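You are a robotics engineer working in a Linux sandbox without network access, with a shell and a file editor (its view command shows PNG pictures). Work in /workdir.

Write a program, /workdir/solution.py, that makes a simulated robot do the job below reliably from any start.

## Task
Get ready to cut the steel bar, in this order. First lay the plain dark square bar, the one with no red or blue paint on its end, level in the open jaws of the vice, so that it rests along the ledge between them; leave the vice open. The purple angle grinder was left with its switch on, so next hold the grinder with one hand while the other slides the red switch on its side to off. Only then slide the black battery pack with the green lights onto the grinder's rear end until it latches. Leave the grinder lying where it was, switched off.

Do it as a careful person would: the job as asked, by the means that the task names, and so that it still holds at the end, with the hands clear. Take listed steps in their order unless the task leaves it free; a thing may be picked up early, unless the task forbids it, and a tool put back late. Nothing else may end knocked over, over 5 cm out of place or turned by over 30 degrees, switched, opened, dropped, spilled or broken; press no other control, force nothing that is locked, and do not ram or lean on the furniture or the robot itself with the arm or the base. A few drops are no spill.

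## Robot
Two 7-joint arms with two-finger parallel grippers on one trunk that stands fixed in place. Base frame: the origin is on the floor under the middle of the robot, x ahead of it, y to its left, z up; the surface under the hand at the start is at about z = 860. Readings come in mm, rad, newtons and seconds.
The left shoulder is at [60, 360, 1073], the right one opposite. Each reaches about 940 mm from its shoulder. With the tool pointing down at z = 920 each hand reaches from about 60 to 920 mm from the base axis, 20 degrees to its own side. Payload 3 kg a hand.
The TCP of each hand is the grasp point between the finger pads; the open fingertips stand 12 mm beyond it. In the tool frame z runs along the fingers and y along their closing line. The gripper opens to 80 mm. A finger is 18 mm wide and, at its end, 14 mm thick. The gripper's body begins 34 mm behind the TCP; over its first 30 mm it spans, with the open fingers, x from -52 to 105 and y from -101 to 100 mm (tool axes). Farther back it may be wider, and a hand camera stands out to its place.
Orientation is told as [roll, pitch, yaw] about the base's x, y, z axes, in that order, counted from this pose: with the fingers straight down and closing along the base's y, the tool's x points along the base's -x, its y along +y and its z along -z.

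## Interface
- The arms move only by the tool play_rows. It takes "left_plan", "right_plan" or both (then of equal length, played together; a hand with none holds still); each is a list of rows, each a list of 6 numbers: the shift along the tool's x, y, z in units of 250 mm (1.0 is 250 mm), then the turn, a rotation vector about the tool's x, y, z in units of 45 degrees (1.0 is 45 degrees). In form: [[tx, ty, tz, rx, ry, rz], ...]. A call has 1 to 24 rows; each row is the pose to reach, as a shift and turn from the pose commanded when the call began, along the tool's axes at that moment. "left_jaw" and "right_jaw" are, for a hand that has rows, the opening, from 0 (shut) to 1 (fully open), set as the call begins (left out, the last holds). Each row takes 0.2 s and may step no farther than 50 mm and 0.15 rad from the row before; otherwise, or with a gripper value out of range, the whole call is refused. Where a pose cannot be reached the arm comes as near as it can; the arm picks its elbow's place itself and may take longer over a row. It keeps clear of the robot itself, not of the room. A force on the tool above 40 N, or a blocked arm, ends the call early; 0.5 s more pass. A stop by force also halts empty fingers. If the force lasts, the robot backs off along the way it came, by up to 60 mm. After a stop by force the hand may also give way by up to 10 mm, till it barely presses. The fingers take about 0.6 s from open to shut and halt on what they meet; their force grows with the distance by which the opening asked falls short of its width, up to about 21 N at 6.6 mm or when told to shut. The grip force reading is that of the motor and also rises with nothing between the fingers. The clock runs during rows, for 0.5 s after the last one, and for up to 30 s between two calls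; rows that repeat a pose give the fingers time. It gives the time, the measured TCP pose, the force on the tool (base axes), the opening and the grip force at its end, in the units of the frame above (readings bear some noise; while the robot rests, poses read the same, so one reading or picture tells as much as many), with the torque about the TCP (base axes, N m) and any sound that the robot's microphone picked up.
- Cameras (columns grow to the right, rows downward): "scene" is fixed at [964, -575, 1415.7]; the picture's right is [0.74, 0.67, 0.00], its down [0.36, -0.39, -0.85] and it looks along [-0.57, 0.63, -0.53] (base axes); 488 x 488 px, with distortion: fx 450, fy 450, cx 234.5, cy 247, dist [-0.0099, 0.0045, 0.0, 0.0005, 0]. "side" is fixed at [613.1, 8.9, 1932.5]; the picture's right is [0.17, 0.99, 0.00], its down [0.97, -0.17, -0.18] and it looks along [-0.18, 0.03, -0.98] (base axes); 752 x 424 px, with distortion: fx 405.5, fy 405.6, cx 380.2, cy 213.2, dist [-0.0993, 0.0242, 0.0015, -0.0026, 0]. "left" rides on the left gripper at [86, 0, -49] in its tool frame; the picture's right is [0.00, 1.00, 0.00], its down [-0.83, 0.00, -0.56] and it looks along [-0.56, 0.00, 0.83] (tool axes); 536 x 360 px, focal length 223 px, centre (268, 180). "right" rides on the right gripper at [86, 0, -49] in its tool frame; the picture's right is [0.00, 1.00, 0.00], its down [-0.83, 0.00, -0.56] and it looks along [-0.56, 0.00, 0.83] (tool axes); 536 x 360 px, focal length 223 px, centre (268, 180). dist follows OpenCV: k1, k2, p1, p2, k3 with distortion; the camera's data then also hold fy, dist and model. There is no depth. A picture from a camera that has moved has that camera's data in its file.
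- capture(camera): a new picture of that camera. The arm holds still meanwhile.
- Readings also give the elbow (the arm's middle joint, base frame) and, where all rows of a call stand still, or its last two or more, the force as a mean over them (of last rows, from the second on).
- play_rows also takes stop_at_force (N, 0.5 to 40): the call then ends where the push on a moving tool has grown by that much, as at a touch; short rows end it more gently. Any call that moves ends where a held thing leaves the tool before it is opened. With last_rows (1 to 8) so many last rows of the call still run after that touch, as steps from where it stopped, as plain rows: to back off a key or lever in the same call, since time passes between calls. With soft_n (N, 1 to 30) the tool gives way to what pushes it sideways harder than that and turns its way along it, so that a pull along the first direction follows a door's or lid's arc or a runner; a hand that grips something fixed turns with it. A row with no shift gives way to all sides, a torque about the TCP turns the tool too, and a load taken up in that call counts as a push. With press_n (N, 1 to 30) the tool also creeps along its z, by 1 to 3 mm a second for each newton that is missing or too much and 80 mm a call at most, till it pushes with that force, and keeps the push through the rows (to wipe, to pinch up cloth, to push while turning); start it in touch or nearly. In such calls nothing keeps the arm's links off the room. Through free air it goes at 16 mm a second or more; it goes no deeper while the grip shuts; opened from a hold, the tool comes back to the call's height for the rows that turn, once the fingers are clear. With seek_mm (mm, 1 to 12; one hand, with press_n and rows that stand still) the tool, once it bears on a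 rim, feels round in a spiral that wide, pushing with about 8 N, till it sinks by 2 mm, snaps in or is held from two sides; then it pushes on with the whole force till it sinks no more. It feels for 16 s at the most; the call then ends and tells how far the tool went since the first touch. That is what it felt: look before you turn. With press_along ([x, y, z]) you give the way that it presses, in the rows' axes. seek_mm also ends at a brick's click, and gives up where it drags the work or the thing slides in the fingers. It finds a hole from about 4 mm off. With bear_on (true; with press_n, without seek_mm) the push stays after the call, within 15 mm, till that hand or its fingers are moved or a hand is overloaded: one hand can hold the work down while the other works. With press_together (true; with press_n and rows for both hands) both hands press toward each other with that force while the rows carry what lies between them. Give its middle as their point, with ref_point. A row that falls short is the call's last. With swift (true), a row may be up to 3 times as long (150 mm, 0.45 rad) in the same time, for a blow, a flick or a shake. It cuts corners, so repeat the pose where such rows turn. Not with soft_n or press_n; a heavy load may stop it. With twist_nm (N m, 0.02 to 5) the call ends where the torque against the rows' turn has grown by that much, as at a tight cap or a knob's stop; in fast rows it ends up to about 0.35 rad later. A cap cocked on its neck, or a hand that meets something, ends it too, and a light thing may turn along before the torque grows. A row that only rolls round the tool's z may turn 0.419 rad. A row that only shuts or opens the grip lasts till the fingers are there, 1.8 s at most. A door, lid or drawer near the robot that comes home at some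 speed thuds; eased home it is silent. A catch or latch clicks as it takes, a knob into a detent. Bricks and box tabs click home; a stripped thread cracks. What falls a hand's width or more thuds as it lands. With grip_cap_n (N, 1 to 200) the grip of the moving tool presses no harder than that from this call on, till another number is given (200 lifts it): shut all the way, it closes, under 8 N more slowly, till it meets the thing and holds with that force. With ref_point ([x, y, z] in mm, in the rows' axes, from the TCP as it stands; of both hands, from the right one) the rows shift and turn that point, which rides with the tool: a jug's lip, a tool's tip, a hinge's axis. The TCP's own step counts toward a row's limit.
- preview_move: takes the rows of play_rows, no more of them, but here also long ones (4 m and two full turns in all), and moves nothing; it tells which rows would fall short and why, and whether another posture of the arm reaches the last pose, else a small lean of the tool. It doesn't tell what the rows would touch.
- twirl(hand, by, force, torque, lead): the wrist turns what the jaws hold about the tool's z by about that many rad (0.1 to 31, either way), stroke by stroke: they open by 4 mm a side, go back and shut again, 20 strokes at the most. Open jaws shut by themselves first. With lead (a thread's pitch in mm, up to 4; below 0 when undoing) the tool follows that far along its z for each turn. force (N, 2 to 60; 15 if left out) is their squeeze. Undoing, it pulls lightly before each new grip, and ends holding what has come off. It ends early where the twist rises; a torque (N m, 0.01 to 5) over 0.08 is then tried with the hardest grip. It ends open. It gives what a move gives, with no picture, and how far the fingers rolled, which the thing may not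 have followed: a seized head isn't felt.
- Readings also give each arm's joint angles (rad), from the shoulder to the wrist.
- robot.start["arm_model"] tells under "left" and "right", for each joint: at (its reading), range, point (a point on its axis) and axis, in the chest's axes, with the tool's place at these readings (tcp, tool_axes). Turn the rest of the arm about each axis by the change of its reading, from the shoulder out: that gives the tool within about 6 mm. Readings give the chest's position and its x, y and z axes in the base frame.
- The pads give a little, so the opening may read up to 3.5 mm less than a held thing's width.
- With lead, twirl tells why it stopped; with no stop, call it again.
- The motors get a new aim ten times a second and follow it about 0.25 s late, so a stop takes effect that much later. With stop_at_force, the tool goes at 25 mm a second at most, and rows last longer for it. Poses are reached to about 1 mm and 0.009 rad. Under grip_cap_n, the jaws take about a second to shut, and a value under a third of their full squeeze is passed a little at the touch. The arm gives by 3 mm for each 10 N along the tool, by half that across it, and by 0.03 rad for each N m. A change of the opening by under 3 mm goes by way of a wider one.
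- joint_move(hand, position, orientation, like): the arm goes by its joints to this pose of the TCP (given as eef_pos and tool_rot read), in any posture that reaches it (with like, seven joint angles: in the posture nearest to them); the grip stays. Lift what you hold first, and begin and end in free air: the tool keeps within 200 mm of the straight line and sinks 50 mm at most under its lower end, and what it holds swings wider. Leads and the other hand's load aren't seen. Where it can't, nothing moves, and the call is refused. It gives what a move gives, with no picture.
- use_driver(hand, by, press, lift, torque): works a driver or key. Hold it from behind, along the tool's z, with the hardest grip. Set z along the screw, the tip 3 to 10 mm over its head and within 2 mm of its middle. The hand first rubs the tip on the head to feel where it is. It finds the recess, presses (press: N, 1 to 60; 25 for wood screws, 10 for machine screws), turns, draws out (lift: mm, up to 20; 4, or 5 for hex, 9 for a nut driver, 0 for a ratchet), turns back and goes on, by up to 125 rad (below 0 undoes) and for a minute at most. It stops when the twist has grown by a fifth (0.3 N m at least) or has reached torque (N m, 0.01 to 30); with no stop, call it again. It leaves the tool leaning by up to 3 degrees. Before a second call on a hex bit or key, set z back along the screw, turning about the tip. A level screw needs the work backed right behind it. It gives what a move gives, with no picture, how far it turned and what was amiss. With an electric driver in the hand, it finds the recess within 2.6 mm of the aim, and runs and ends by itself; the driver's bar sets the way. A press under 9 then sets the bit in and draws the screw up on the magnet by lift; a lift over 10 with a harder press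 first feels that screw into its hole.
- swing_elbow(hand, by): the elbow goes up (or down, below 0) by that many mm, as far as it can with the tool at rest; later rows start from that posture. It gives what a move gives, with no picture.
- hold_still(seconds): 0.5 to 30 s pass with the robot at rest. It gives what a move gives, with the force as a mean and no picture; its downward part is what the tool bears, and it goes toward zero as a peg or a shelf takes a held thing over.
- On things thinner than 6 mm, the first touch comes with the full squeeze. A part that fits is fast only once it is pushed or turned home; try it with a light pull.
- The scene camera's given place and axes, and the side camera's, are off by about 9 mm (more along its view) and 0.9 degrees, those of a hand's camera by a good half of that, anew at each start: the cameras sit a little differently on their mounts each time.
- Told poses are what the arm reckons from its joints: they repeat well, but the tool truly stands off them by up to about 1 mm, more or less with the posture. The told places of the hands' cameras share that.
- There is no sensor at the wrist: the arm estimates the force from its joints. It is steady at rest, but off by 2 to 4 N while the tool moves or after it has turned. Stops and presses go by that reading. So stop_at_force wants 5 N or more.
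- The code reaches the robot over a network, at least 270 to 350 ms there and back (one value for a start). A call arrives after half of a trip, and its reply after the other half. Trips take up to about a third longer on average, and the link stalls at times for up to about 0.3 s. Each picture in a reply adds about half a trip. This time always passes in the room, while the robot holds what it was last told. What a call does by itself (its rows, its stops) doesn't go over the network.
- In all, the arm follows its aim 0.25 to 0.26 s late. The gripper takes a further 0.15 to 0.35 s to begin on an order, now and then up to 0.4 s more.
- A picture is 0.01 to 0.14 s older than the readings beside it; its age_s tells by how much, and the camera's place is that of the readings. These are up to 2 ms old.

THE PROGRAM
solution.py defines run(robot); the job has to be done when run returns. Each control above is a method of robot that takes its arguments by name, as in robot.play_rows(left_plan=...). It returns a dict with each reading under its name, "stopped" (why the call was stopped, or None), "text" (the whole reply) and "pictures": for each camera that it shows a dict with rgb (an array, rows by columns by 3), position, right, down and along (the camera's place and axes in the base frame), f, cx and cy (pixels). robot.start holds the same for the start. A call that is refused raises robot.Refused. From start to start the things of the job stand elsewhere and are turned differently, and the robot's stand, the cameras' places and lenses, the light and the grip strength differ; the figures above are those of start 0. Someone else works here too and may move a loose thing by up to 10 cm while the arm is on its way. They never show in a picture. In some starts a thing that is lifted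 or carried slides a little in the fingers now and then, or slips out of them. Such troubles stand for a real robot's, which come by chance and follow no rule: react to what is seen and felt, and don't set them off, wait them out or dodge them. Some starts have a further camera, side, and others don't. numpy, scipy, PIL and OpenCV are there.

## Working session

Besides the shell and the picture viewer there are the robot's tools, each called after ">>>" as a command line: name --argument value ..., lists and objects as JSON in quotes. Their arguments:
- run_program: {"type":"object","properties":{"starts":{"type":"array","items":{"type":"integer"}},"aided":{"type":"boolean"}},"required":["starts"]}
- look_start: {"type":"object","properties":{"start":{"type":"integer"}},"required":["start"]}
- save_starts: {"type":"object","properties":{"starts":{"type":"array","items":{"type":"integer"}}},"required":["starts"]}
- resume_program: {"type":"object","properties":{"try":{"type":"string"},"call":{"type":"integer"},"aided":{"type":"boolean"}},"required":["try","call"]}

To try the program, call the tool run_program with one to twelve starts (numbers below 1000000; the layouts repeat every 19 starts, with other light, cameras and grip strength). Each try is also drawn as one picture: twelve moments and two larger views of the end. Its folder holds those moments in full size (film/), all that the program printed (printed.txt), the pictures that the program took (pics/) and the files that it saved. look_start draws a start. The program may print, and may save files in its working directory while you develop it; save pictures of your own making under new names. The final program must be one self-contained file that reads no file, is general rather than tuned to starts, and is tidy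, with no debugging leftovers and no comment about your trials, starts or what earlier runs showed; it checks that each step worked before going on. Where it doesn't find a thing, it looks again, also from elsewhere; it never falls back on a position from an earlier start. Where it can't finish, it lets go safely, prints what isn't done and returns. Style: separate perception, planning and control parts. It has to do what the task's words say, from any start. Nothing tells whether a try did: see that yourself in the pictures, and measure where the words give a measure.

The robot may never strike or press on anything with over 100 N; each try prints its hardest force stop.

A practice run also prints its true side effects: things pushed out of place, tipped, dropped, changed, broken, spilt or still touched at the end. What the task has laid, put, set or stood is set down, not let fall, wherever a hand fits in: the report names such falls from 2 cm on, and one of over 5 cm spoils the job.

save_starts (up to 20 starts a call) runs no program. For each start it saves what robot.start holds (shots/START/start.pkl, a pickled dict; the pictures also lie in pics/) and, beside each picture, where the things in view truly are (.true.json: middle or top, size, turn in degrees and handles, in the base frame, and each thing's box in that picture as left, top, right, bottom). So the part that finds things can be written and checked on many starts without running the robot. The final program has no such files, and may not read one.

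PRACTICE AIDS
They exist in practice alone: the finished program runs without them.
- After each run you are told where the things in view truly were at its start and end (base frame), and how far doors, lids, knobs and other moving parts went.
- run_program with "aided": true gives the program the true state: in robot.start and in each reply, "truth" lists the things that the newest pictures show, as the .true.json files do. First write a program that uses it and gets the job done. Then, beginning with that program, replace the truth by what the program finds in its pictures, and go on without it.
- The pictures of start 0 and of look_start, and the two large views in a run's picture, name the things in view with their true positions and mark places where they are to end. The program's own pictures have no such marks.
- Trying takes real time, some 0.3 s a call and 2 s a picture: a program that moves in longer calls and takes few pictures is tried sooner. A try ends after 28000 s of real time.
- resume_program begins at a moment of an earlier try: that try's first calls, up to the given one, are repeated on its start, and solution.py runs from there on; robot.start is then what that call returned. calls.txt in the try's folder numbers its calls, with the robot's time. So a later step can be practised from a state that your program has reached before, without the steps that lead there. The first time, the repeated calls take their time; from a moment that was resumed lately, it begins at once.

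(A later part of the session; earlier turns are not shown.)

View /workdir/v/a.png

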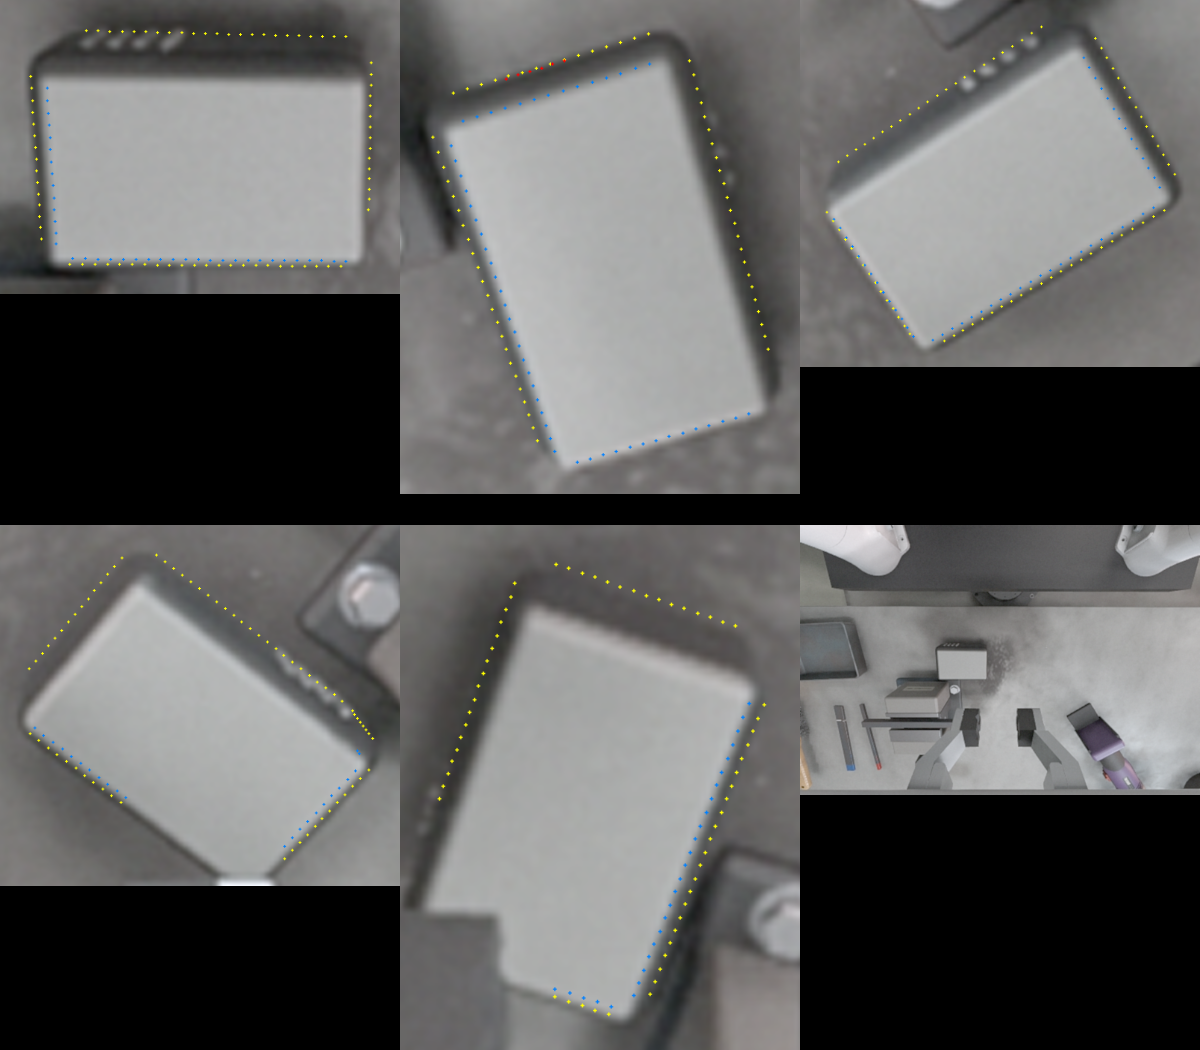

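```bash
cd /workdir; ls; wc -l p/*.py; cat build.sh; cat p/00_head.py p/10_shapes.py p/20_models.py
```

```text
ba0.py
build.sh
dev.py
ed.py
mont.py
orth.py
p
pics
runs
s.sh
shots
solution.py
src
srch.py
srch2.py
stage_move.py
stage_pack.py
start0
suffix.py
t1.py
t10.py
t11.py
t12.py
t13.py
t14.py
t15.py
t16.py
t17.py
t18.py
t19.py
t2.py
t20.py
t21.py
t22.py
t23.py
t24.py
t25.py
t26.py
t27.py
t28.py
t29.py
t3.py
t4.py
t5.py
t6.py
t7.py
t8.py
t9.py
tbl.py
tbl.txt
tune.py
v
   95 p/00_head.py
  112 p/10_shapes.py
   80 p/20_models.py
  255 p/30_percept.py
  200 p/35_scene.py
   93 p/40_arm.py
  317 p/45_plan.py
   88 p/50_hand.py
  406 p/60_job.py
 1646 total
#!/bin/bash
cd /workdir; cat p/[0-9]*.py > solution.py; [ "$1" = final ] || cat suffix.py >> solution.py; python3 -c "import solution" && wc -l solution.py
"""Get ready to cut the steel bar: bar into the vice, grinder switched off, battery pack on.

Lengths are in mm, and angles in degrees where nothing else is said. A pose is a 4 x 4 matrix.
The parts, in order: geometry, models of the things, perception, planning, control, the job.
"""
from collections import namedtuple
from functools import cache
from itertools import chain, islice, product

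import cv2
import numpy as np
from scipy.optimize import least_squares
from scipy.spatial.transform import Rotation

SIDES = {"left": 1, "right": -1}


class GiveUp(Exception):
    """The job cannot be taken any further."""


class Retry(Exception):
    """An attempt at a step went wrong in a way that a fresh attempt may mend."""


class NoWay(Retry):
    """The arm cannot make a move, so a fresh attempt needs another plan."""


# ----------------------------------------------------------------------------------------------
# Geometry
# ----------------------------------------------------------------------------------------------

def frame(position=(0, 0, 0), rotation=np.eye(3)):
    pose = np.eye(4)
    pose[:3, :3], pose[:3, 3] = rotation, position
    return pose


def shift(x=0, y=0, z=0):
    return frame((x, y, z))


def above(pose, height):
    return shift(z=height) @ pose


def turn(axes, *angles):
    """Turns about the named axes, each one about the axes that the turns before it left."""
    pose = np.eye(4)
    for axis, angle in zip(axes, angles):
        pose = pose @ frame(rotation=Rotation.from_euler(axis, angle, degrees=True).as_matrix())
    return pose


def inverse(pose):
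    return frame(-pose[:3, 3] @ pose[:3, :3], pose[:3, :3].T)


def apply(pose, points):
    return np.asarray(points, float) @ pose[:3, :3].T + pose[:3, 3]


def unit(vectors):
    return vectors / np.maximum(np.linalg.norm(vectors, axis=-1, keepdims=True), 1e-9)


def heading(pose):
    return np.degrees(np.arctan2(pose[1, 0], pose[0, 0]))


def difference(a, b):
    """The distance and the angle between two poses."""
    angle = Rotation.from_matrix(a[:3, :3].T @ b[:3, :3]).magnitude()
    return np.linalg.norm(a[:3, 3] - b[:3, 3]), np.degrees(angle)


def line(start, end, step, angle_step):
    """Poses on the straight way to the end, without the start, no farther apart than the steps."""
    distance, angle = difference(start, end)
    count = max(1, int(np.ceil(max(distance / step, angle / angle_step))))
    spin = Rotation.from_matrix(start[:3, :3].T @ end[:3, :3]).as_rotvec()
    return [frame(start[:3, 3] + share * (end - start)[:3, 3],
                  start[:3, :3] @ Rotation.from_rotvec(share * spin).as_matrix())
            for share in np.arange(1, count + 1) / count]


def rigid(axes):
    """The rotation matrix nearest to three rounded axes."""
    u, _, v = np.linalg.svd(np.array(axes, float).T)
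    return u @ v


DOWN = turn("y", 180)

Part = namedtuple("Part", "planes edges rounding tone")


def prism(corners, span, axis, rounding, tone):
    """A convex outline drawn out along an axis; the rounding is added all round it."""
    corners = np.c_[corners, np.zeros(len(corners))]
    up = np.array([0, 0, 1.0])
    normals = unit(np.cross(np.roll(corners, -1, 0) - corners, up))
    planes = [np.r_[-up, -span[0]], np.r_[up, span[1]]]
    edges = []
    for k, corner in enumerate(corners):
        planes.append(np.r_[normals[k], normals[k] @ corner])
        edges.append([corner + span[0] * up, corner + span[1] * up, normals[k - 1], normals[k]])
        for level, lid in zip(span, (-up, up)):
            edges.append([corners[k - 1] + level * up, corner + level * up, normals[k - 1], lid])
    planes, roll = np.array(planes), "zxy".index(axis)
    planes = np.c_[np.roll(planes[:, :3], roll, 1), planes[:, 3] + rounding]
    return Part(planes, np.roll(edges, roll, 2), rounding, tone)


def box(x, y, z, tone="any", rounding=0):
    (x0, x1), (y0, y1), z = np.sort([x, y, z]) + [rounding, -rounding]
    return prism([(x0, y0), (x1, y0), (x1, y1), (x0, y1)], z, "z", rounding, tone)


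def rod(axis, span, centre, radius, tone="any", rounding=0):
    """A cylinder; its centre is given in the two axes that follow its own in x, y, z, x, y."""
    angles = np.linspace(0, 2 * np.pi, 24 if radius > 14 else 10, endpoint=False)
    corners = centre + (radius - rounding) * np.c_[np.cos(angles), np.sin(angles)]
    return prism(corners, np.add(span, [rounding, -rounding]), axis, rounding, tone)


def moved(part, pose):
    normals = part.planes[:, :3] @ pose[:3, :3].T
    edges = np.concatenate([apply(pose, part.edges[:, :2]), part.edges[:, 2:] @ pose[:3, :3].T], 1)
    return part._replace(planes=np.c_[normals, part.planes[:, 3] + normals @ pose[:3, 3]], edges=edges)


class Shape:
    """A rigid thing made of convex parts, with samples along their edges."""

    def __init__(self, *parts, spacing=4.0):
        self.parts, self.tones = parts, np.array([part.tone for part in parts])
        self.planes = np.vstack([part.planes for part in parts])
        self.firsts = np.cumsum([0] + [len(part.planes) for part in parts[:-1]])
        edges = np.vstack([part.edges for part in parts])
        owners = np.repeat(np.arange(len(parts)), [len(part.edges) for part in parts])
        lengths = np.linalg.norm(edges[:, 1] - edges[:, 0], axis=1)
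        counts = np.ceil(lengths / spacing).astype(int)
        shares = np.concatenate([(np.arange(count) + 0.5) / count for count in counts])[:, None]
        start, end, *self.faces = np.repeat(edges, counts, 0).transpose(1, 0, 2)
        self.points, self.along = start + shares * (end - start), unit(end - start)
        self.owners = np.repeat(owners, counts)
        self.rounding = np.array([part.rounding for part in parts])[self.owners, None]
        self.rim = self.points + self.rounding * unit(self.faces[0] + self.faces[1])
        self.middle = (self.rim.min(0) + self.rim.max(0)) / 2
        self.radius = np.linalg.norm(self.rim - self.middle, axis=1).max() + spacing

    def bottom(self, pose):
        """The height of the shape's lowest point at this pose."""
        return (apply(pose, self.points)[:, 2:] - self.rounding).min()

    def resting(self, orientation, level=0):
        """The pose with this orientation at which the shape rests on the level."""
        return above(orientation, level - self.bottom(orientation))

    def distance(self, points):
        """How far each point lies outside the shape, at least."""
        heights = points @ self.planes[:, :3].T - self.planes[:, 3]
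        return np.maximum.reduceat(heights, self.firsts, axis=1).min(1)

    def crossings(self, eye, points):
        """Where the ray to each point enters each part: 0 at the eye, 1 at the point, else inf."""
        start = self.planes[:, :3] @ eye - self.planes[:, 3] + 0.3
        rate = (points - eye) @ self.planes[:, :3].T + 1e-9
        share = -start / rate
        enter = np.maximum.reduceat(np.where(rate < 0, share, 0), self.firsts, axis=1)
        leave = np.minimum.reduceat(np.where(rate > 0, share, np.inf), self.firsts, axis=1)
        return np.where(enter < leave, enter, np.inf)

    def outline(self, eye):
        """The contours seen from the eye: points, outward normals, and the tones on either side."""
        rays = self.points - eye
        facing = [(rays * face).sum(1) < 0 for face in self.faces]
        across = np.cross(self.along, unit(rays))
        on = (facing[0] != facing[1]) & (np.linalg.norm(across, axis=1) > 0.4)
        normals = unit(across[on])
        normals *= np.sign((normals * (self.faces[0] + self.faces[1])[on]).sum(1, keepdims=True))
        points, owners = self.points[on] + self.rounding[on] * normals, self.owners[on]
        shares = self.crossings(eye, points + 0.8 * normals)
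        shares[np.arange(len(points)), owners] = np.inf
        nearest = shares.min(1)
        inner = self.tones[owners]
        outer = np.where(np.isinf(nearest), "bench", self.tones[shares.argmin(1)])
        seen = (nearest > 1 - 1.5 / np.linalg.norm(rays[on], axis=1)) & (inner != "bulk")
        seen &= (inner != outer) | (inner == "any")
        return points[seen], normals[seen], inner[seen], outer[seen]


Thing = namedtuple("Thing", "shape pose")


def gap(firsts, seconds, least=30):
    """The distance between two groups of things, as far as it is under the least."""
    for pair in product(firsts, seconds):
        for one, other in (pair, pair[::-1]):
            points = apply(inverse(other.pose) @ one.pose, one.shape.rim)
            near = points[np.linalg.norm(points - other.shape.middle, axis=1) < other.shape.radius + least]
            least = other.shape.distance(near).min(initial=least) if len(near) else least
    return least


# ----------------------------------------------------------------------------------------------
# Models of the things. A part's tone tells how it looks; "bulk" is room that a part may take up.
# ----------------------------------------------------------------------------------------------

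# The bar: its origin is its middle, and x runs along it.
BAR_LENGTH, BAR_WIDTH = 220, 12
BAR = Shape(box((-110, 110), (-6, 6), (-6, 6), "dark"))
RAISED_BAR = Shape(box((-110, 110), (-6, 6), (-6, 6)))
BAR_LINE = Shape(box((-260, 260), (-6, 6), (-6, 6), "dark"))

# The vice: its origin is on the bench under the middle of the ledge, and x runs toward the screw.
LEDGE_TOP, GAP_MIDDLE, GAP_WIDTH, JAW_END = 85, 3, 30, 50
VICE = Shape(
    box((-56, 137), (-74.5, 74.5), (0, 13), "dark", 2),
    box((-50, -19), (-50, 50), (13, 94), "any", 3),
    box((-19, -12), (-50, 50), (60, 95)),
    box((-12, 12), (-50, 50), (25, LEDGE_TOP)),
    box((18.5, 44), (-50, 50), (85.5, 95)),
    box((44, 77.5), (-50, 50), (30, 95), "any", 4),
    box((-12, 139), (-39.5, 39.5), (13, 25)),
    box((117, 137.5), (-24, 24), (25, 76.5), "any", 6),
    rod("x", (77, 187), (0, 56), 8.5),
    rod("x", (187, 211), (0, 56), 12),
    moved(rod("y", (-60, 60), (0, 0), 9, "bulk"), shift(200, 0, 56) @ turn("x", 24)),
    *[rod("z", (13, 21), centre, 9) for centre in product((-33, 108.5), (-63, 63))])

# The grinder, lying disc up: its origin is on the bench under the disc, x runs toward the head
# and the switch is on the side of -y. The pack slides down the rear of the foot, between rails.
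FOOT_MIDDLE, FOOT_WIDTH, FOOT_DEPTH, FOOT_TOP, RAIL_TOP = -232, 74, 20, 85, 74
HANDLE_GRIP, HANDLE_WIDTH, AXIS_LEVEL = -120, 31, 36
SWITCH_ON, SWITCH_OFF, SWITCH_LENGTH, SWITCH_SIDE, RIDGE = -95, -107, 30, -34.5, -92
GRINDER = Shape(
    box((-241.7, -222.3), (-36.8, 36.8), (1, 84.5), "purple", 5),
    box((-248.5, -241.7), (31.7, 36.7), (7, RAIL_TOP), "dark"),
    box((-248.5, -241.7), (-36.7, -31.7), (7, RAIL_TOP), "dark"),
    box((-294, -241.7), (-34, 34), (1, 6), "dark", 1),
    rod("x", (-222.3, -210), (0, 35), 26, "purple"),
    rod("x", (-210, -141), (0, 35), 27, "dark"),
    rod("x", (-141, -126), (0, 35), 27.5, "purple"),
    rod("x", (-126, -50), (0, 35), 31, "purple"),
    rod("z", (0, 80), (0, 0), 36, "bulk"),
    rod("z", (82, 85), (0, 0), 62.5, "dark"),
    rod("z", (85, 85.5), (0, 0), 44.5),
    *[moved(box((62, 69), (-19, 19), (72, 96), "bulk"), turn("z", a)) for a in range(125, 300, 32)],
    rod("y", (-146, -54), (36.5, 0), 15.5, "dark"),
    rod("y", (-54, -46), (36.5, 0), 25, "bulk"))

# The battery pack: its origin is its middle, x runs out of its slide plate and z out of its lights.
PACK_SIZE, PLATE_END, PACK_WEIGHT = np.array([52, 72, 105]), -50, 6
PACK = Shape(
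    box((-25.2, 19.8), (-35.6, 35.6), (-52.2, 53), "dark", 7),
    box((15, 26), (-30, 30), (PLATE_END, 45.5), "any", 3),
    box((-31.5, -25), (-15, 15), (35.5, 48.5), "purple"),
    box((-10.5, -5), (-16.2, 4), (52, 53.3), "green"))
PACK_HOME = shift(-270.5, 0, 61)
PACK_FACES = [turn("x", angle) for angle in (0, 90, 180, 270)] + [turn("y", 90), turn("y", -86)]
PACK_TWINS = [shift(-2.7) @ turn(axis, 180) @ shift(2.7) for axis in "xyz"]

SHAPES = {"vice": VICE, "grinder": GRINDER, "pack": PACK, "bar": BAR}

# The hand, in the tool's frame.
FULL_OPENING, FINGER_REACH, FINGER_WIDTH, FINGER_THICKNESS = 80, 12, 18, 14
CAMERA = frame((86, 0, -49.1), rigid([(0, 1, 0), (-0.827, 0, -0.562), (-0.562, 0, 0.827)]))
PALM = Shape(
    box((-22, 22), (-103, 103), (-125, -34), "bulk", 4),
    box((-20, 20), (0, 95), (-155, -110), "bulk", 8),
    box((-53, -30), (-17, 17), (-80, -45), "bulk"),
    box((70, 107), (-16, 16), (-80, -50), "bulk", 4),
    box((20, 80), (-6, 6), (-98, -70), "bulk"),
    box((-46, 46), (-46, 46), (-260, -105), "bulk", 30), spacing=9)


@cache
def fingers(opening, slack=0):
    steps = ((9, (0, 14), (-5, FINGER_REACH)), (10, (6, 20), (-13, -5)), (11, (8, 26), (-34, -13)))
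    grow = np.array([-slack, slack])
    return Shape(*[box(grow + (-x, x), side * (opening / 2 + grow + y), grow + z, "bulk")
                   for side in (-1, 1) for x, y, z in steps], spacing=6)
```

```bash
cd /workdir; cat p/30_percept.py
```

```text
# ----------------------------------------------------------------------------------------------
# Perception
# ----------------------------------------------------------------------------------------------

BENCH_GUESS = 860
CHANNELS = ("light", "purple", "green", "red", "blue")


class Shot:
    """One picture from a hand's camera."""

    def __init__(self, eye, picture, opening):
        self.eye, self.focal = eye, picture["f"]
        self.centre = np.array([picture["cx"], picture["cy"]]) - 0.5
        self.told = frame(picture["position"], rigid([picture[k] for k in ("right", "down", "along")]))
        self.fingers = fingers(round(opening), slack=3)
        rgb = np.float32(picture["rgb"]) + 2
        cast = np.median((rgb / rgb.mean(2, keepdims=True)).reshape(-1, 3), 0)
        self.rgb = rgb / cast
        red, green, blue = cv2.GaussianBlur(self.rgb, (0, 0), 0.7).transpose(2, 0, 1)
        light = (red + green + blue) / 3 + 10
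        hues = (np.minimum(red, blue) - green, green - np.maximum(red, blue),
                red - np.maximum(green, blue), blue - np.maximum(red, green))
        self.looks = np.dstack([np.log(light)] + [np.clip(hue / light, 0, 1) for hue in hues])

    @property
    def pose(self):
        return shift(*-self.eye.offset) @ self.told @ self.eye.correction

    @property
    def tool(self):
        return shift(*-self.eye.offset) @ self.told @ inverse(CAMERA)

    def project(self, points):
        local = apply(inverse(self.pose), points)
        return local[..., :2] / np.maximum(local[..., 2:], 1) * self.focal + self.centre

    def shows(self, points, others=()):
        """Which points lie in the picture and are hidden neither by fingers nor by other things."""
        pixels = self.project(points)
        seen = ((pixels > 3) & (pixels < np.array(self.rgb.shape[1::-1]) - 4)).all(1)
        for shape, pose in (Thing(self.fingers, self.tool), *others):
            back = inverse(pose)
            shares = shape.crossings(apply(back, self.pose[:3, 3]), apply(back, points[seen]))
            seen[seen] = shares.min(1) > 0.998
        return seen

    def sample(self, image, pixels):
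        """The image's values at a table of pixel positions."""
        return cv2.remap(image, np.float32(pixels), None, cv2.INTER_LINEAR,
                         borderMode=cv2.BORDER_REPLICATE)


class Eye:
    """A hand's camera. It learns from its own pictures how it sits on its mount."""

    def __init__(self):
        self.correction, self.offset = np.eye(4), np.zeros(3)
        self.offsets, self.views, self.matches = [], [], []
        self.sift = cv2.SIFT_create(1500, contrastThreshold=0.012, enable_precise_upscale=True)

    def take(self, picture, tool, opening):
        """Makes a shot of the picture, whose told place is tied to the tool's own readings."""
        shot = Shot(self, picture, opening)
        self.offsets.append(shot.told[:3, 3] - (tool @ CAMERA)[:3, 3])
        self.offset = np.median(self.offsets, 0)
        return shot

    def learn(self, shot):
        """Matches the shot's features with those of the earlier shots."""
        grey = np.uint8(255 * np.clip(shot.rgb.mean(2) / 255, 0, 1) ** 0.7)
        keys, marks = self.sift.detectAndCompute(grey, None)
        if len(keys) < 2:
            return
        pixels = np.array([key.pt for key in keys])
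        rays = unit(np.c_[(pixels - shot.centre) / shot.focal, np.ones(len(keys))])
        free = shot.shows(apply(shot.pose, 300 * rays))
        rays, marks = rays[free], np.sqrt(marks / marks.sum(1, keepdims=True))[free]
        for k, (_, old_rays, old_marks) in enumerate(self.views):
            for best, *rest in cv2.BFMatcher().knnMatch(marks, old_marks, k=2):
                if rest and best.distance < 0.8 * rest[0].distance:
                    self.matches.append([len(self.views), k, *rays[best.queryIdx], *old_rays[best.trainIdx]])
        self.views.append((shot.told, rays, marks))

    def calibrate(self, focal):
        """Finds the correction under which matched rays meet, and gives the points where they do."""
        told = np.array([view[0] for view in self.views])

        def correction(x):
            return frame(x[:3], Rotation.from_rotvec(x[3:], degrees=True).as_matrix())

        def meet(x, matches):
            first, second = (told @ correction(x))[matches[:, :2].astype(int).T]
            a = np.einsum("nij,nj->ni", first[:, :3, :3], matches[:, 2:5])
            b = np.einsum("nij,nj->ni", second[:, :3, :3], matches[:, 5:])
            across, base = np.cross(a, b), (second - first)[:, :3, 3]
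            sine = np.linalg.norm(across, axis=1) + 1e-9
            depths = np.array([(np.cross(base, ray) * across).sum(1) / sine ** 2 for ray in (b, a)])
            miss = (base * across).sum(1) / sine / (np.hypot(*depths) + 1) * focal
            sound = (sine > 0.1) & (depths.min(0) > 60) & (depths.max(0) < 900)
            return miss, first[:, :3, 3] + a * depths[0, :, None] - self.offset, sound

        x, matches = np.zeros(6), np.array(self.matches).reshape(-1, 8)
        miss, points, sound = meet(x, matches)
        matches = matches[sound & (abs(miss) < 16) & (abs(points[:, 2] - BENCH_GUESS) < 150)]
        prior = 0.3 / np.repeat([6, 0.6], 3)
        for scale in (4, 1.5, 0.5, 0.3):
            x = least_squares(lambda x: np.r_[meet(x, matches)[0], x * prior], x,
                              loss="cauchy", f_scale=scale).x
        self.correction = correction(x)
        miss, points, _ = meet(x, matches)
        return points[abs(miss) < 0.7]


def commonest(values, width):
    """The place where the values lie thickest."""
    peak = values[np.argmax((abs(values[:, None] - values) < width).sum(1))]
    return np.median(values[abs(values - peak) < 2 * width])


def contrast(steps, inner, outer):
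    """How well changes of the looks, going outward, fit the edge between two tones: 0 to 1."""
    light, purple, green = steps[..., 0], steps[..., 1], steps[..., 2]
    inner, outer = inner[:, None], outer[:, None]
    fit = np.select(
        [inner == "green", inner == "purple", outer == "purple", (inner == "dark") & (outer == "bench")],
        [3 * green, -3 * purple + 0.3 * abs(light), 3 * purple + 0.3 * abs(light), light], abs(light))
    return np.clip(np.where(inner == "green", -fit, fit) / 0.3, 0, 1)


Edges = namedtuple("Edges", "points normals scale offsets weights")


def measure_edges(shape, pose, shot, others, reach):
    """The picture's edges within reach (px) of each contour point of the shape at this pose."""
    camera = shot.pose
    points, normals, inner, outer = shape.outline(apply(inverse(pose), camera[:3, 3]))
    points, normals = apply(pose, points), normals @ pose[:3, :3].T
    seen = shot.shows(points, others)
    if not seen.any():
        return None
    points, normals, inner, outer = points[seen], normals[seen], inner[seen], outer[seen]
    pixels = shot.project(points)
    across = unit((normals @ camera[:3, :3])[:, :2])
    scale = ((shot.project(points + 0.1 * normals) - pixels) * across).sum(1) / 0.1
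    places = np.arange(-reach - 2, reach + 2.1, 0.5)
    track = pixels[:, None] + places[:, None] * across[:, None]
    aside = across[:, None, ::-1] * [-1, 1]
    colours = sum(shot.sample(shot.rgb, track + k * aside) for k in (-1.2, 0, 1.2))
    looks = shot.sample(shot.looks[..., :3], track)
    slope = np.linalg.norm(colours[:, 5:-1] - colours[:, 1:-5], axis=2)
    slope += np.linalg.norm(colours[:, 4:-2] - colours[:, 2:-4], axis=2)
    before, peak, after = slope[:, :-2], slope[:, 1:-1], slope[:, 2:]
    offsets = places[4:-4] + 0.25 * (before - after) / np.minimum(before - 2 * peak + after, -1e-6)
    weights = contrast(looks[:, 7:-1] - looks[:, 1:-7], inner, outer) * (peak > before) * (peak >= after)
    return Edges(points, normals, scale, np.clip(offsets, -reach, reach), weights)


Fit = namedtuple("Fit", "pose quality count")
ON_BENCH = np.array([20, 20, 0.2, 0.1, 0.1, 10])
UNTURNED = np.array([20, 20, 0.2, 0.1, 0.1, 0.3])


def refine(shape, pose, shots, others=(), freedom=ON_BENCH, axes=np.eye(3), widths=(3, 1.5, 0.8, 0.6)):
    """Draws the shape's contours onto the pictures' edges.

    The freedom tells how far the pose may be off, in shifts along and turns about the axes. The
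    quality is the share of the contour that has found its edge.
    """
    basis = np.kron(np.diag([1, np.pi / 180]), axes) * freedom
    total = np.zeros(6)
    for width in widths:
        found = [measure_edges(shape, pose, shot, others, np.ceil(3 * width)) for shot in shots]
        found = [edges for edges in found if edges]
        if not found:
            return Fit(pose, 0.0, 0)
        points, normals, scale, offsets, weights = map(np.concatenate, zip(*found))
        pivot = apply(pose, shape.middle)
        rates = np.c_[normals, np.cross(points - pivot, normals)] @ basis * scale[:, None]
        step = np.zeros(6)
        for _ in range(8):
            pull = weights * np.exp(-0.5 * ((offsets - (rates @ step)[:, None]) / width) ** 2)
            pull /= (pull.sum(1, keepdims=True) + 0.15) * 4 * width ** 2
            system = rates.T * pull.sum(1) @ rates + np.eye(6)
            step = np.linalg.solve(system, rates.T @ (pull * offsets).sum(1) - total)
        total += step
        slide, spin = np.split(basis @ step, 2)
        pose = frame(pivot + slide, Rotation.from_rotvec(spin).as_matrix()) @ shift(*-pivot) @ pose
    near = abs(offsets - (rates @ step)[:, None]) < np.maximum(1, 0.8 * scale)[:, None]
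    return Fit(pose, (weights * near).max(1).mean(), len(points))


class Overview:
    """The shots' edges and colours, less the known things, as seen from straight above at any level."""

    CELL, LAYER = 4, 12

    def __init__(self, shots, bench, low, high, known=()):
        self.shots, self.bench, self.known, self.layers = shots, bench, known, {}
        self.grid = np.dstack(np.meshgrid(*[np.arange(a, b, self.CELL) for a, b in zip(low, high)]))

    def layer(self, index):
        if index not in self.layers:
            points = np.dstack([self.grid, np.full(self.grid.shape[:2], self.bench + index * self.LAYER)])
            total, weights = 0, 0.3
            for shot in self.shots:
                rays = unit(points - shot.pose[:3, 3])
                coarse = points[::3, ::3]
                seen = np.float32(shot.shows(coarse.reshape(-1, 3), self.known)).reshape(coarse.shape[:2])
                weight = cv2.resize(seen, points.shape[1::-1]) * np.float32(rays[..., 2:] ** 4)[..., 0]
                looks = shot.sample(shot.looks[..., :3], shot.project(points))
                gx, gy = (cv2.Sobel(looks[..., 0], -1, *order) / 4 for order in ((1, 0), (0, 1)))
                size = np.hypot(gx, gy) + 1e-6
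                gx, gy, strength = gx / size, gy / size, size / (size + 0.25)
                maps = np.dstack([gx, gy, gx * gx - gy * gy, 2 * gx * gy]) * strength[..., None]
                maps = np.dstack([maps, np.clip(looks[..., 1:] * 6 - 0.4, 0, 1)])
                total, weights = total + maps * weight[..., None], weights + weight[..., None]
            self.layers[index] = cv2.GaussianBlur(total / weights, (0, 0), 0.6).transpose(2, 0, 1).copy()
        return self.layers[index]

    def propose(self, shape, rest, count, sweep=360):
        """The likeliest poses of a shape that lies on the bench as in the pose at rest."""
        points, normals, inner, outer = shape.outline(apply(inverse(rest), (0, 0, 5000)))
        some = slice(None, None, len(points) // 110 + 1)
        points, normals = apply(rest, points)[some], (normals @ rest[:3, :3].T)[some]
        inner, outer, halves = inner[some], outer[some], np.int32(normals @ (0.5, 1, 0) > 0)
        margin = int(abs(np.hypot(*points[:, :2].T)).max() / self.CELL) + 3
        rows, columns = np.array(self.grid.shape[:2])
        levels = np.int32((points[:, 2] - 1) / self.LAYER)
        layers = {k: np.pad(self.layer(k), ((0, 0), (margin, margin), (margin, margin))) for k in set(levels)}
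        best, yaws = np.full((rows, columns), -np.inf), np.zeros((rows, columns))

        def window(level, place):
            column, row = np.rint(place[:2] / self.CELL).astype(int) + margin
            return layers[level][:, row:row + rows, column:column + columns]

        for yaw in np.arange(0, sweep, max(3, 110 // margin)):
            spin, sides = turn("z", yaw), np.zeros((2, rows, columns), np.float32)
            for point, normal, level, tone, behind, side in zip(
                    apply(spin, points), apply(spin, normals), levels, inner, outer, halves):
                (nx, ny, _), maps, score = np.float32(normal), window(level, point), sides[side]
                if tone == "dark" and behind == "bench":
                    score += nx * maps[0] + ny * maps[1]
                else:
                    score += (nx * nx - ny * ny) * maps[2] + 2 * nx * ny * maps[3]
                if tone in CHANNELS:
                    score += 2 * window(level, point - 4 * normal)[3 + CHANNELS.index(tone)]
            score = sides.min(0)
            yaws[score > best], best = yaw, np.maximum(best, score)
        peaks = np.argwhere(best == cv2.dilate(best, np.ones((7, 7))))
        peaks = peaks[np.argsort(-best[tuple(peaks.T)])]
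        poses = (shift(*self.grid[k], self.bench) @ turn("z", yaws[k]) @ rest for k in map(tuple, peaks))
        return list(islice((pose for pose in poses if gap([Thing(shape, pose)], self.known) > -12), count))
```

```bash
cd /workdir; cat p/35_scene.py p/40_arm.py
```

```text
def looks_down(camera):
    """Whether a camera at this pose is steep enough to tell how a thing on the bench is turned."""
    return camera[2, 2] < -0.35


def slide_along(pose, shots, others):
    """Shifts the bar's pose along its line to where the pictures show both of its sides."""
    middles = np.arange(-150, 151, 2)
    score = -0.002 * abs(middles)
    for shot in shots:
        edges = measure_edges(BAR_LINE, pose, shot, others, 1.5)
        if edges:
            places = apply(inverse(pose), edges.points)[:, 0]
            score += (abs(places - middles[:, None]) < BAR_LENGTH / 2) @ (edges.weights.max(1) - 0.25)
    return pose @ shift(middles[score.argmax()])


def painted(pose, shots, others):
    """Whether the bar at this pose bears red or blue paint."""
    points = apply(pose, np.linspace((-BAR_LENGTH / 2, 0, 2), (BAR_LENGTH / 2, 0, 2), 56))
    paint, views = np.zeros(len(points)), np.zeros(len(points))
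    for shot in shots:
        seen = shot.shows(points, others)
        paint += seen * (shot.sample(shot.looks[..., 3:], shot.project(points)[None])[0].max(1) > 0.45)
        views += seen
    return (paint > views / 2).sum() >= 2


def marks_missing(pack, shots, others):
    """How many of the pack's two marks, purple tab and green lights, are not where this pose has them."""
    def hues(channel, points):
        points = apply(pack, points)
        return np.concatenate([shot.sample(shot.looks[..., channel], shot.project(points)[None])[0][
            shot.shows(points, [Thing(PACK, pack), *others])] for shot in shots])

    purple = hues(1, list(product([-31.5], (-10, 0, 10), (39, 45))))
    green = hues(2, list(product((-11, -8, -5), (-14, -6, 2), [53.3])))
    return sum([len(purple) > 5 and np.median(purple) < 0.05, len(green) > 5 and green.max() < 0.1])


def switch_place(grinder, shot, others):
    """Where along the grinder the red switch is, going by its front end; None if that is not seen."""
    along = np.arange(SWITCH_OFF, SWITCH_ON + SWITCH_LENGTH, 0.5)
    levels = np.arange(AXIS_LEVEL - 6, AXIS_LEVEL + 7)
    points = apply(grinder, [(x, SWITCH_SIDE, z) for z in levels for x in along])
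    seen = shot.shows(points, others).reshape(len(levels), -1)
    red = shot.sample(shot.looks[..., 3], shot.project(points)[None]).reshape(seen.shape) > 0.35
    clear, covered = seen.mean(0) > 0.5, (red & seen).mean(0) > 0.35
    if covered.sum() < 10 or not clear[along > along[covered].max()].all():
        return None
    return along[covered].max() - SWITCH_LENGTH / 2


class Scene:
    """Where the bench and the things on it are."""

    AREA = (180, -760), (1040, 760)
    SURE = {"vice": 0.42, "grinder": 0.45, "pack": 0.45, "bar": 0.5}
    RESTS = {"vice": np.eye(4), "grinder": np.eye(4), "pack": PACK.resting(np.eye(4)),
             "bar": BAR.resting(np.eye(4))}
    FALLS = {"pack": [PACK.resting(turn(axis, angle)) for axis in "xy" for angle in range(30, 360, 30)],
             "bar": [BAR.resting(turn("y", way * angle)) for way in (1, -1) for angle in (7, 14, 22, 32)]
             + [BAR.resting(np.eye(4), level) for level in (13, 65, LEDGE_TOP, LEDGE_TOP + 10)]}

    def __init__(self):
        self.bench, self.poses, self.first_seen, self.last_seen = BENCH_GUESS, {}, {}, {}

    def things(self, *without):
        return [Thing(SHAPES[name], pose) for name, pose in self.poses.items() if name not in without]

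    def forget(self, name, pose):
        """The thing's place is no longer known; it is likely to be near this pose."""
        self.poses.pop(name, None)
        self.last_seen[name] = pose

    def map_bench(self, shots, points):
        """Finds the bench's height and all things. The points are places that were seen twice."""
        heights = np.sort(points[:, 2])
        if len(heights) > 50:
            self.bench = commonest(heights[:len(heights) // 3], 2)
        overview = Overview(shots, self.bench, *self.AREA)
        loose = ON_BENCH + [0, 0, 5, 0, 0, 0]
        for name, rest in self.RESTS.items():
            self.pick(name, self.guesses(name, overview, rest), shots, loose)
        levels = [self.poses[name][2, 3] for name in ("vice", "grinder") if name in self.poses]
        self.bench = np.mean(levels or self.bench)
        for name, pose in self.poses.items():
            pose[2, 3] = self.bench + self.RESTS[name][2, 3]

    @staticmethod
    def guesses(name, overview, *rests):
        count, sweep = (8, 180) if name == "bar" else (3, 360)
        return [pose for rest in rests for pose in overview.propose(SHAPES[name], rest, count, sweep)]

    @staticmethod
    def fit(name, pose, shots, others, freedom=ON_BENCH):
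        fit = refine(SHAPES[name], pose, shots, others, freedom, turn("z", heading(pose))[:3, :3])
        return fit._replace(quality=fit.quality * min(1, fit.count / 50))

    def examine(self, name, guess, shots, others, freedom=ON_BENCH):
        """The thing's fit near a rough guess; its quality is naught if it cannot be that thing."""
        fit = self.fit(name, guess, shots, others, freedom)
        if name == "bar" and fit.quality > 0.3:
            fit = self.fit(name, slide_along(fit.pose, shots, others), shots, others, freedom)
            if painted(fit.pose, shots, others):
                return fit._replace(quality=0.0)
        shape = SHAPES[name]
        if shape.bottom(fit.pose) < self.bench - 8 or gap([Thing(shape, fit.pose)], others) < -8:
            return fit._replace(quality=0.0)
        missing = marks_missing(fit.pose, shots, others) if name == "pack" else 0
        return fit._replace(quality=fit.quality * 0.65 ** missing)

    def pick(self, name, guesses, shots, freedom):
        """Notes the best fitting guess as the thing's pose, if it fits well."""
        fits = [self.examine(name, pose, shots, self.things(name), freedom) for pose in guesses]
        best = max(fits, key=lambda fit: fit.quality)
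        if best.quality > self.SURE[name]:
            self.poses[name] = best.pose
            self.first_seen.setdefault(name, best.pose[:3, 3])
        return best.quality > self.SURE[name]

    def locate(self, name, shots, around=None):
        """Looks for the thing, which may have fallen, round the given place or else all over the bench."""
        low, high = self.AREA if around is None else (around[:2] - 280, around[:2] + 280)
        overview, falls = Overview(shots, self.bench, low, high, self.things(name)), self.FALLS.get(name, [])
        guesses = self.guesses(name, overview, self.RESTS[name], *falls)
        if name in self.last_seen:
            guesses += [self.last_seen[name], SHAPES[name].resting(self.last_seen[name], self.bench)]
        if name == "pack":
            guesses += [pose @ twin for pose in guesses for twin in PACK_TWINS]
        freedom = ON_BENCH + 8 * np.array([0, 0, 1, name == "pack", 1, 0]) * bool(falls)
        if not self.pick(name, guesses, shots, freedom):
            return False
        if SHAPES[name].bottom(self.poses[name]) < self.bench + 4:
            self.pick(name, [self.settled(name)], shots, ON_BENCH)
        return True

    def settled(self, name):
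        """The thing's pose put onto the bench, and flat on its nearest face if it has nothing to lean on."""
        shape, pose = SHAPES[name], self.poses[name]
        ups = [pose[:3, :3] @ face[2, :3] for face in (PACK_FACES if name == "pack" else [np.eye(4)])]
        up = max(ups, key=lambda up: up[2])
        if up[2] > (0.98 if gap([Thing(shape, pose)], self.things(name)) > 5 else 0.9995):
            pose = frame(pose[:3, 3], Rotation.from_rotvec(np.cross(up, (0, 0, 1))).as_matrix() @ pose[:3, :3])
        return shape.resting(pose, self.bench)

    def track(self, name, shot, others=()):
        """Measures the thing anew, provided that it is still about where it was."""
        pose, others = self.poses[name], [*self.things(name), *others]
        fit = self.fit(name, pose, [shot], others, ON_BENCH if looks_down(shot.pose) else UNTURNED)
        if looks_down(shot.pose) and fit.quality < 0.7:
            overview = Overview([shot], self.bench, pose[:2, 3] - 300, pose[:2, 3] + 300)
            for guess in self.guesses(name, overview, shift(*-pose[:2, 3], -self.bench) @ pose):
                if difference(guess, pose)[0] < 70:
                    rival = self.examine(name, guess, [shot], others)
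                    fit = rival if rival.quality > fit.quality + 0.1 else fit
        if fit.quality > 0.75 * self.SURE[name]:
            self.poses[name] = fit.pose
        return fit.quality > 0.75 * self.SURE[name]

    def on_ledge(self, bar):
        """Whether the bar at this pose lies level along the vice's ledge."""
        bar = shift(-GAP_MIDDLE, 0, -LEDGE_TOP - BAR_WIDTH / 2) @ inverse(self.poses["vice"]) @ bar
        aside, _, up = abs(apply(bar, [(-JAW_END, 0, 0), (JAW_END, 0, 0)])).max(0)
        return aside < (GAP_WIDTH - BAR_WIDTH) / 2 + 2 and up < 4 and abs(bar[1, 3]) < JAW_END - 5

    def at_home(self, pack):
        """Whether the pack at this pose sits at the lower end of the grinder's rails."""
        return max(difference(self.poses["grinder"] @ PACK_HOME, pack)) < 7

    def shows_bar_laid(self, shot, guess):
        fit = refine(RAISED_BAR, guess, [shot], self.things("bar"), np.array([5, 5, 1, 0.1, 1, 3]))
        if fit.quality > 0.3 and self.on_ledge(fit.pose):
            self.poses["bar"] = fit.pose
        return "bar" in self.poses

    def shows_pack_fitted(self, shot):
        self.track("grinder", shot)
        self.poses["pack"] = self.poses["grinder"] @ PACK_HOME
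        return self.track("pack", shot) and self.at_home(self.poses["pack"])


def in_hand(name, grasp, shot, others):
    """The tool's pose on the thing that it holds, which may have slid between the pads, or None."""
    shape, play = (RAISED_BAR, 1.5) if name == "bar" else (SHAPES[name], 10)
    axes, freedom = shot.tool[:3, :3], np.array([play, 0.5, 10, 0.5, 10, 0.5])

    def attempt(x, z, tilt):
        pose = shot.tool @ shift(x, 0, z) @ turn("y", tilt) @ inverse(grasp)
        fit = refine(shape, pose, [shot], others, freedom, axes, widths=(5, 3, 1.5, 1))
        doubt = 0.002 * np.linalg.norm((x, z, tilt))
        return fit._replace(quality=fit.quality * min(1, fit.count / 15) - doubt)

    best = attempt(0, 0, 0)
    if best.quality < 0.6:
        tries = product((-8, 0, 8), (-4, 0, 6, 12), range(-36, 37, 12))
        rival = max((attempt(*slide) for slide in tries), key=lambda fit: fit.quality)
        best = rival if rival.quality > best.quality + 0.2 else best
    return inverse(best.pose) @ shot.tool if best.quality > 0.45 else None

# ----------------------------------------------------------------------------------------------
# Planning
# ----------------------------------------------------------------------------------------------

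class Arm:
    """Kinematics of one arm, for many postures at once. Joint angles are in rad."""

    REST = np.array([0, 0, 0, 1.9, 0, 1.4, -0.8])
    PULL = np.array([0.1, 0.05, 0.15, 0, 0.05, 0, 0])
    ROLLS = (-3.0, -0.8, 1.4)
    LINK_RADIUS = 70
    HAND = [(0, -45, -15, 30), (0, 45, -15, 30), (0, -70, -80, 55), (0, 0, -80, 50), (0, 70, -80, 55),
            (88, 0, -65, 30), (0, 0, -150, 55), (0, 0, -220, 55)]

    def __init__(self, start, side):
        model = start["arm_model"][side]
        chest = frame(start["chest position"], rigid(start["chest axes"]))
        self.side, self.zero = side, np.array(model["at"])
        self.low, self.high = np.array(model["range"]).T
        self.points = apply(chest, model["point"])
        self.axes = unit(np.array(model["axis"]) @ chest[:3, :3].T)
        self.tool = chest @ frame(model["tcp"], rigid(model["tool_axes"]))
        self.skews = np.array([np.cross(np.eye(3), axis) for axis in self.axes])
        shoulders = [apply(chest, arm["point"][0]) for name, arm in start["arm_model"].items() if name != side]
        self.other_base = np.array([(*shoulders[0] - (0, 0, drop), self.LINK_RADIUS) for drop in (0, 100, 200)])

    def forward(self, postures):
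        """The tool's poses, and the points and axes of the joints."""
        angles = (np.atleast_2d(postures) - self.zero)[..., None, None]
        motion = np.tile(np.eye(4), (len(angles), 1, 1))
        points, axes = [], []
        for j, skew in enumerate(self.skews):
            rotation = motion[:, :3, :3]
            points.append(rotation @ self.points[j] + motion[:, :3, 3])
            axes.append(rotation @ self.axes[j])
            swing = np.sin(angles[:, j]) * skew + (1 - np.cos(angles[:, j])) * (skew @ skew)
            motion[:, :3, :3] = rotation + rotation @ swing
            motion[:, :3, 3] = points[-1] - motion[:, :3, :3] @ self.points[j]
        return motion @ self.tool, np.stack(points, 1), np.stack(axes, 1)

    def follow(self, poses, postures, rounds):
        """Postures for the poses near the given ones, and the ease of each: 0 to 1, or -1."""
        middle, half = (self.low + self.high) / 2, (self.high - self.low) / 2
        for k in range(rounds):
            now, points, axes = self.forward(postures)
            spin = Rotation.from_matrix(poses[:, :3, :3] @ now[:, :3, :3].transpose(0, 2, 1))
            error = np.c_[(poses - now)[:, :3, 3] / 300, spin.as_rotvec()]
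            rates = np.concatenate([np.cross(axes, now[:, None, :3, 3] - points) / 300, axes], 2)
            jacobian = rates.transpose(0, 2, 1)
            wish = (self.REST - postures) * self.PULL - 0.6 * ((postures - middle) / half) ** 7
            wish *= k < rounds - 6
            left = error[..., None] - jacobian @ wish[..., None]
            step = (rates @ np.linalg.solve(jacobian @ rates + 2e-3 * np.eye(6), left))[..., 0] + wish
            step *= np.minimum(1, 0.4 / (abs(step).max(1, keepdims=True) + 1e-9))
            postures = np.clip(postures + step, self.low + 0.02, self.high - 0.02)
        margin = np.minimum(postures - self.low, self.high - postures).min(1)
        ease = np.minimum(np.minimum(margin / 0.5, (postures[:, 3] - 0.6) / 0.4), 1)
        reached = (np.linalg.norm(error, axis=1) < 0.003) & (ease > 0.15)
        reached &= ball_gap(self.balls(postures)[1], self.other_base) > 80
        return postures, np.where(reached, ease, -1.0)

    def solve(self, chains):
        """For each chain of poses: the postures that lead through it most easily, and their ease."""
        count, chains = len(chains), np.repeat(chains, len(self.ROLLS), 0)
        postures = np.tile(self.REST, (len(chains), 1))
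        postures[:, 6] = np.resize(self.ROLLS, len(chains))
        steps, ease = [], 1
        for poses in chains.transpose(1, 0, 2, 3):
            postures, ease_here = self.follow(poses, postures, rounds=16 if steps else 40)
            steps.append(postures)
            ease = np.minimum(ease, ease_here)
        merit = ease - 0.01 * abs(postures - self.REST).sum(1)
        best = merit.reshape(count, -1).argmax(1) + len(self.ROLLS) * np.arange(count)
        return np.stack(steps, 1)[best], ease[best]

    def legs(self, start, goal):
        """The ends of legs on the joints' straight way, on each of which the tool goes nearly straight."""
        places = self.forward(np.linspace(start, goal, 9))[0][:, :3, 3]
        stray = np.linalg.norm(places - np.linspace(places[0], places[-1], 9), axis=1).max()
        if stray < 140 and places[:, 2].min() > places[[0, -1], 2].min() - 35:
            return [goal]
        return self.legs(start, (start + goal) / 2) + self.legs((start + goal) / 2, goal)

    def balls(self, postures, load=()):
        """Balls (x, y, z, radius) that cover the links, and such as cover the hand and its load."""
        tools, points, _ = self.forward(postures)
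        joints = np.concatenate([points[:, :1] - (0, 0, 300), points[:, [0, 2, 3, 4]]], 1)
        links = np.concatenate(np.linspace(joints[:, :-1], joints[:, 1:], 6), 1)
        hand = np.array([*self.HAND, *[(*point, 8) for point in load]], float)
        centres = hand[:, :3] @ tools[:, :3, :3].transpose(0, 2, 1) + tools[:, None, :3, 3]
        return np.insert(links, 3, self.LINK_RADIUS, 2), np.insert(centres, 3, hand[:, 3], 2)
```

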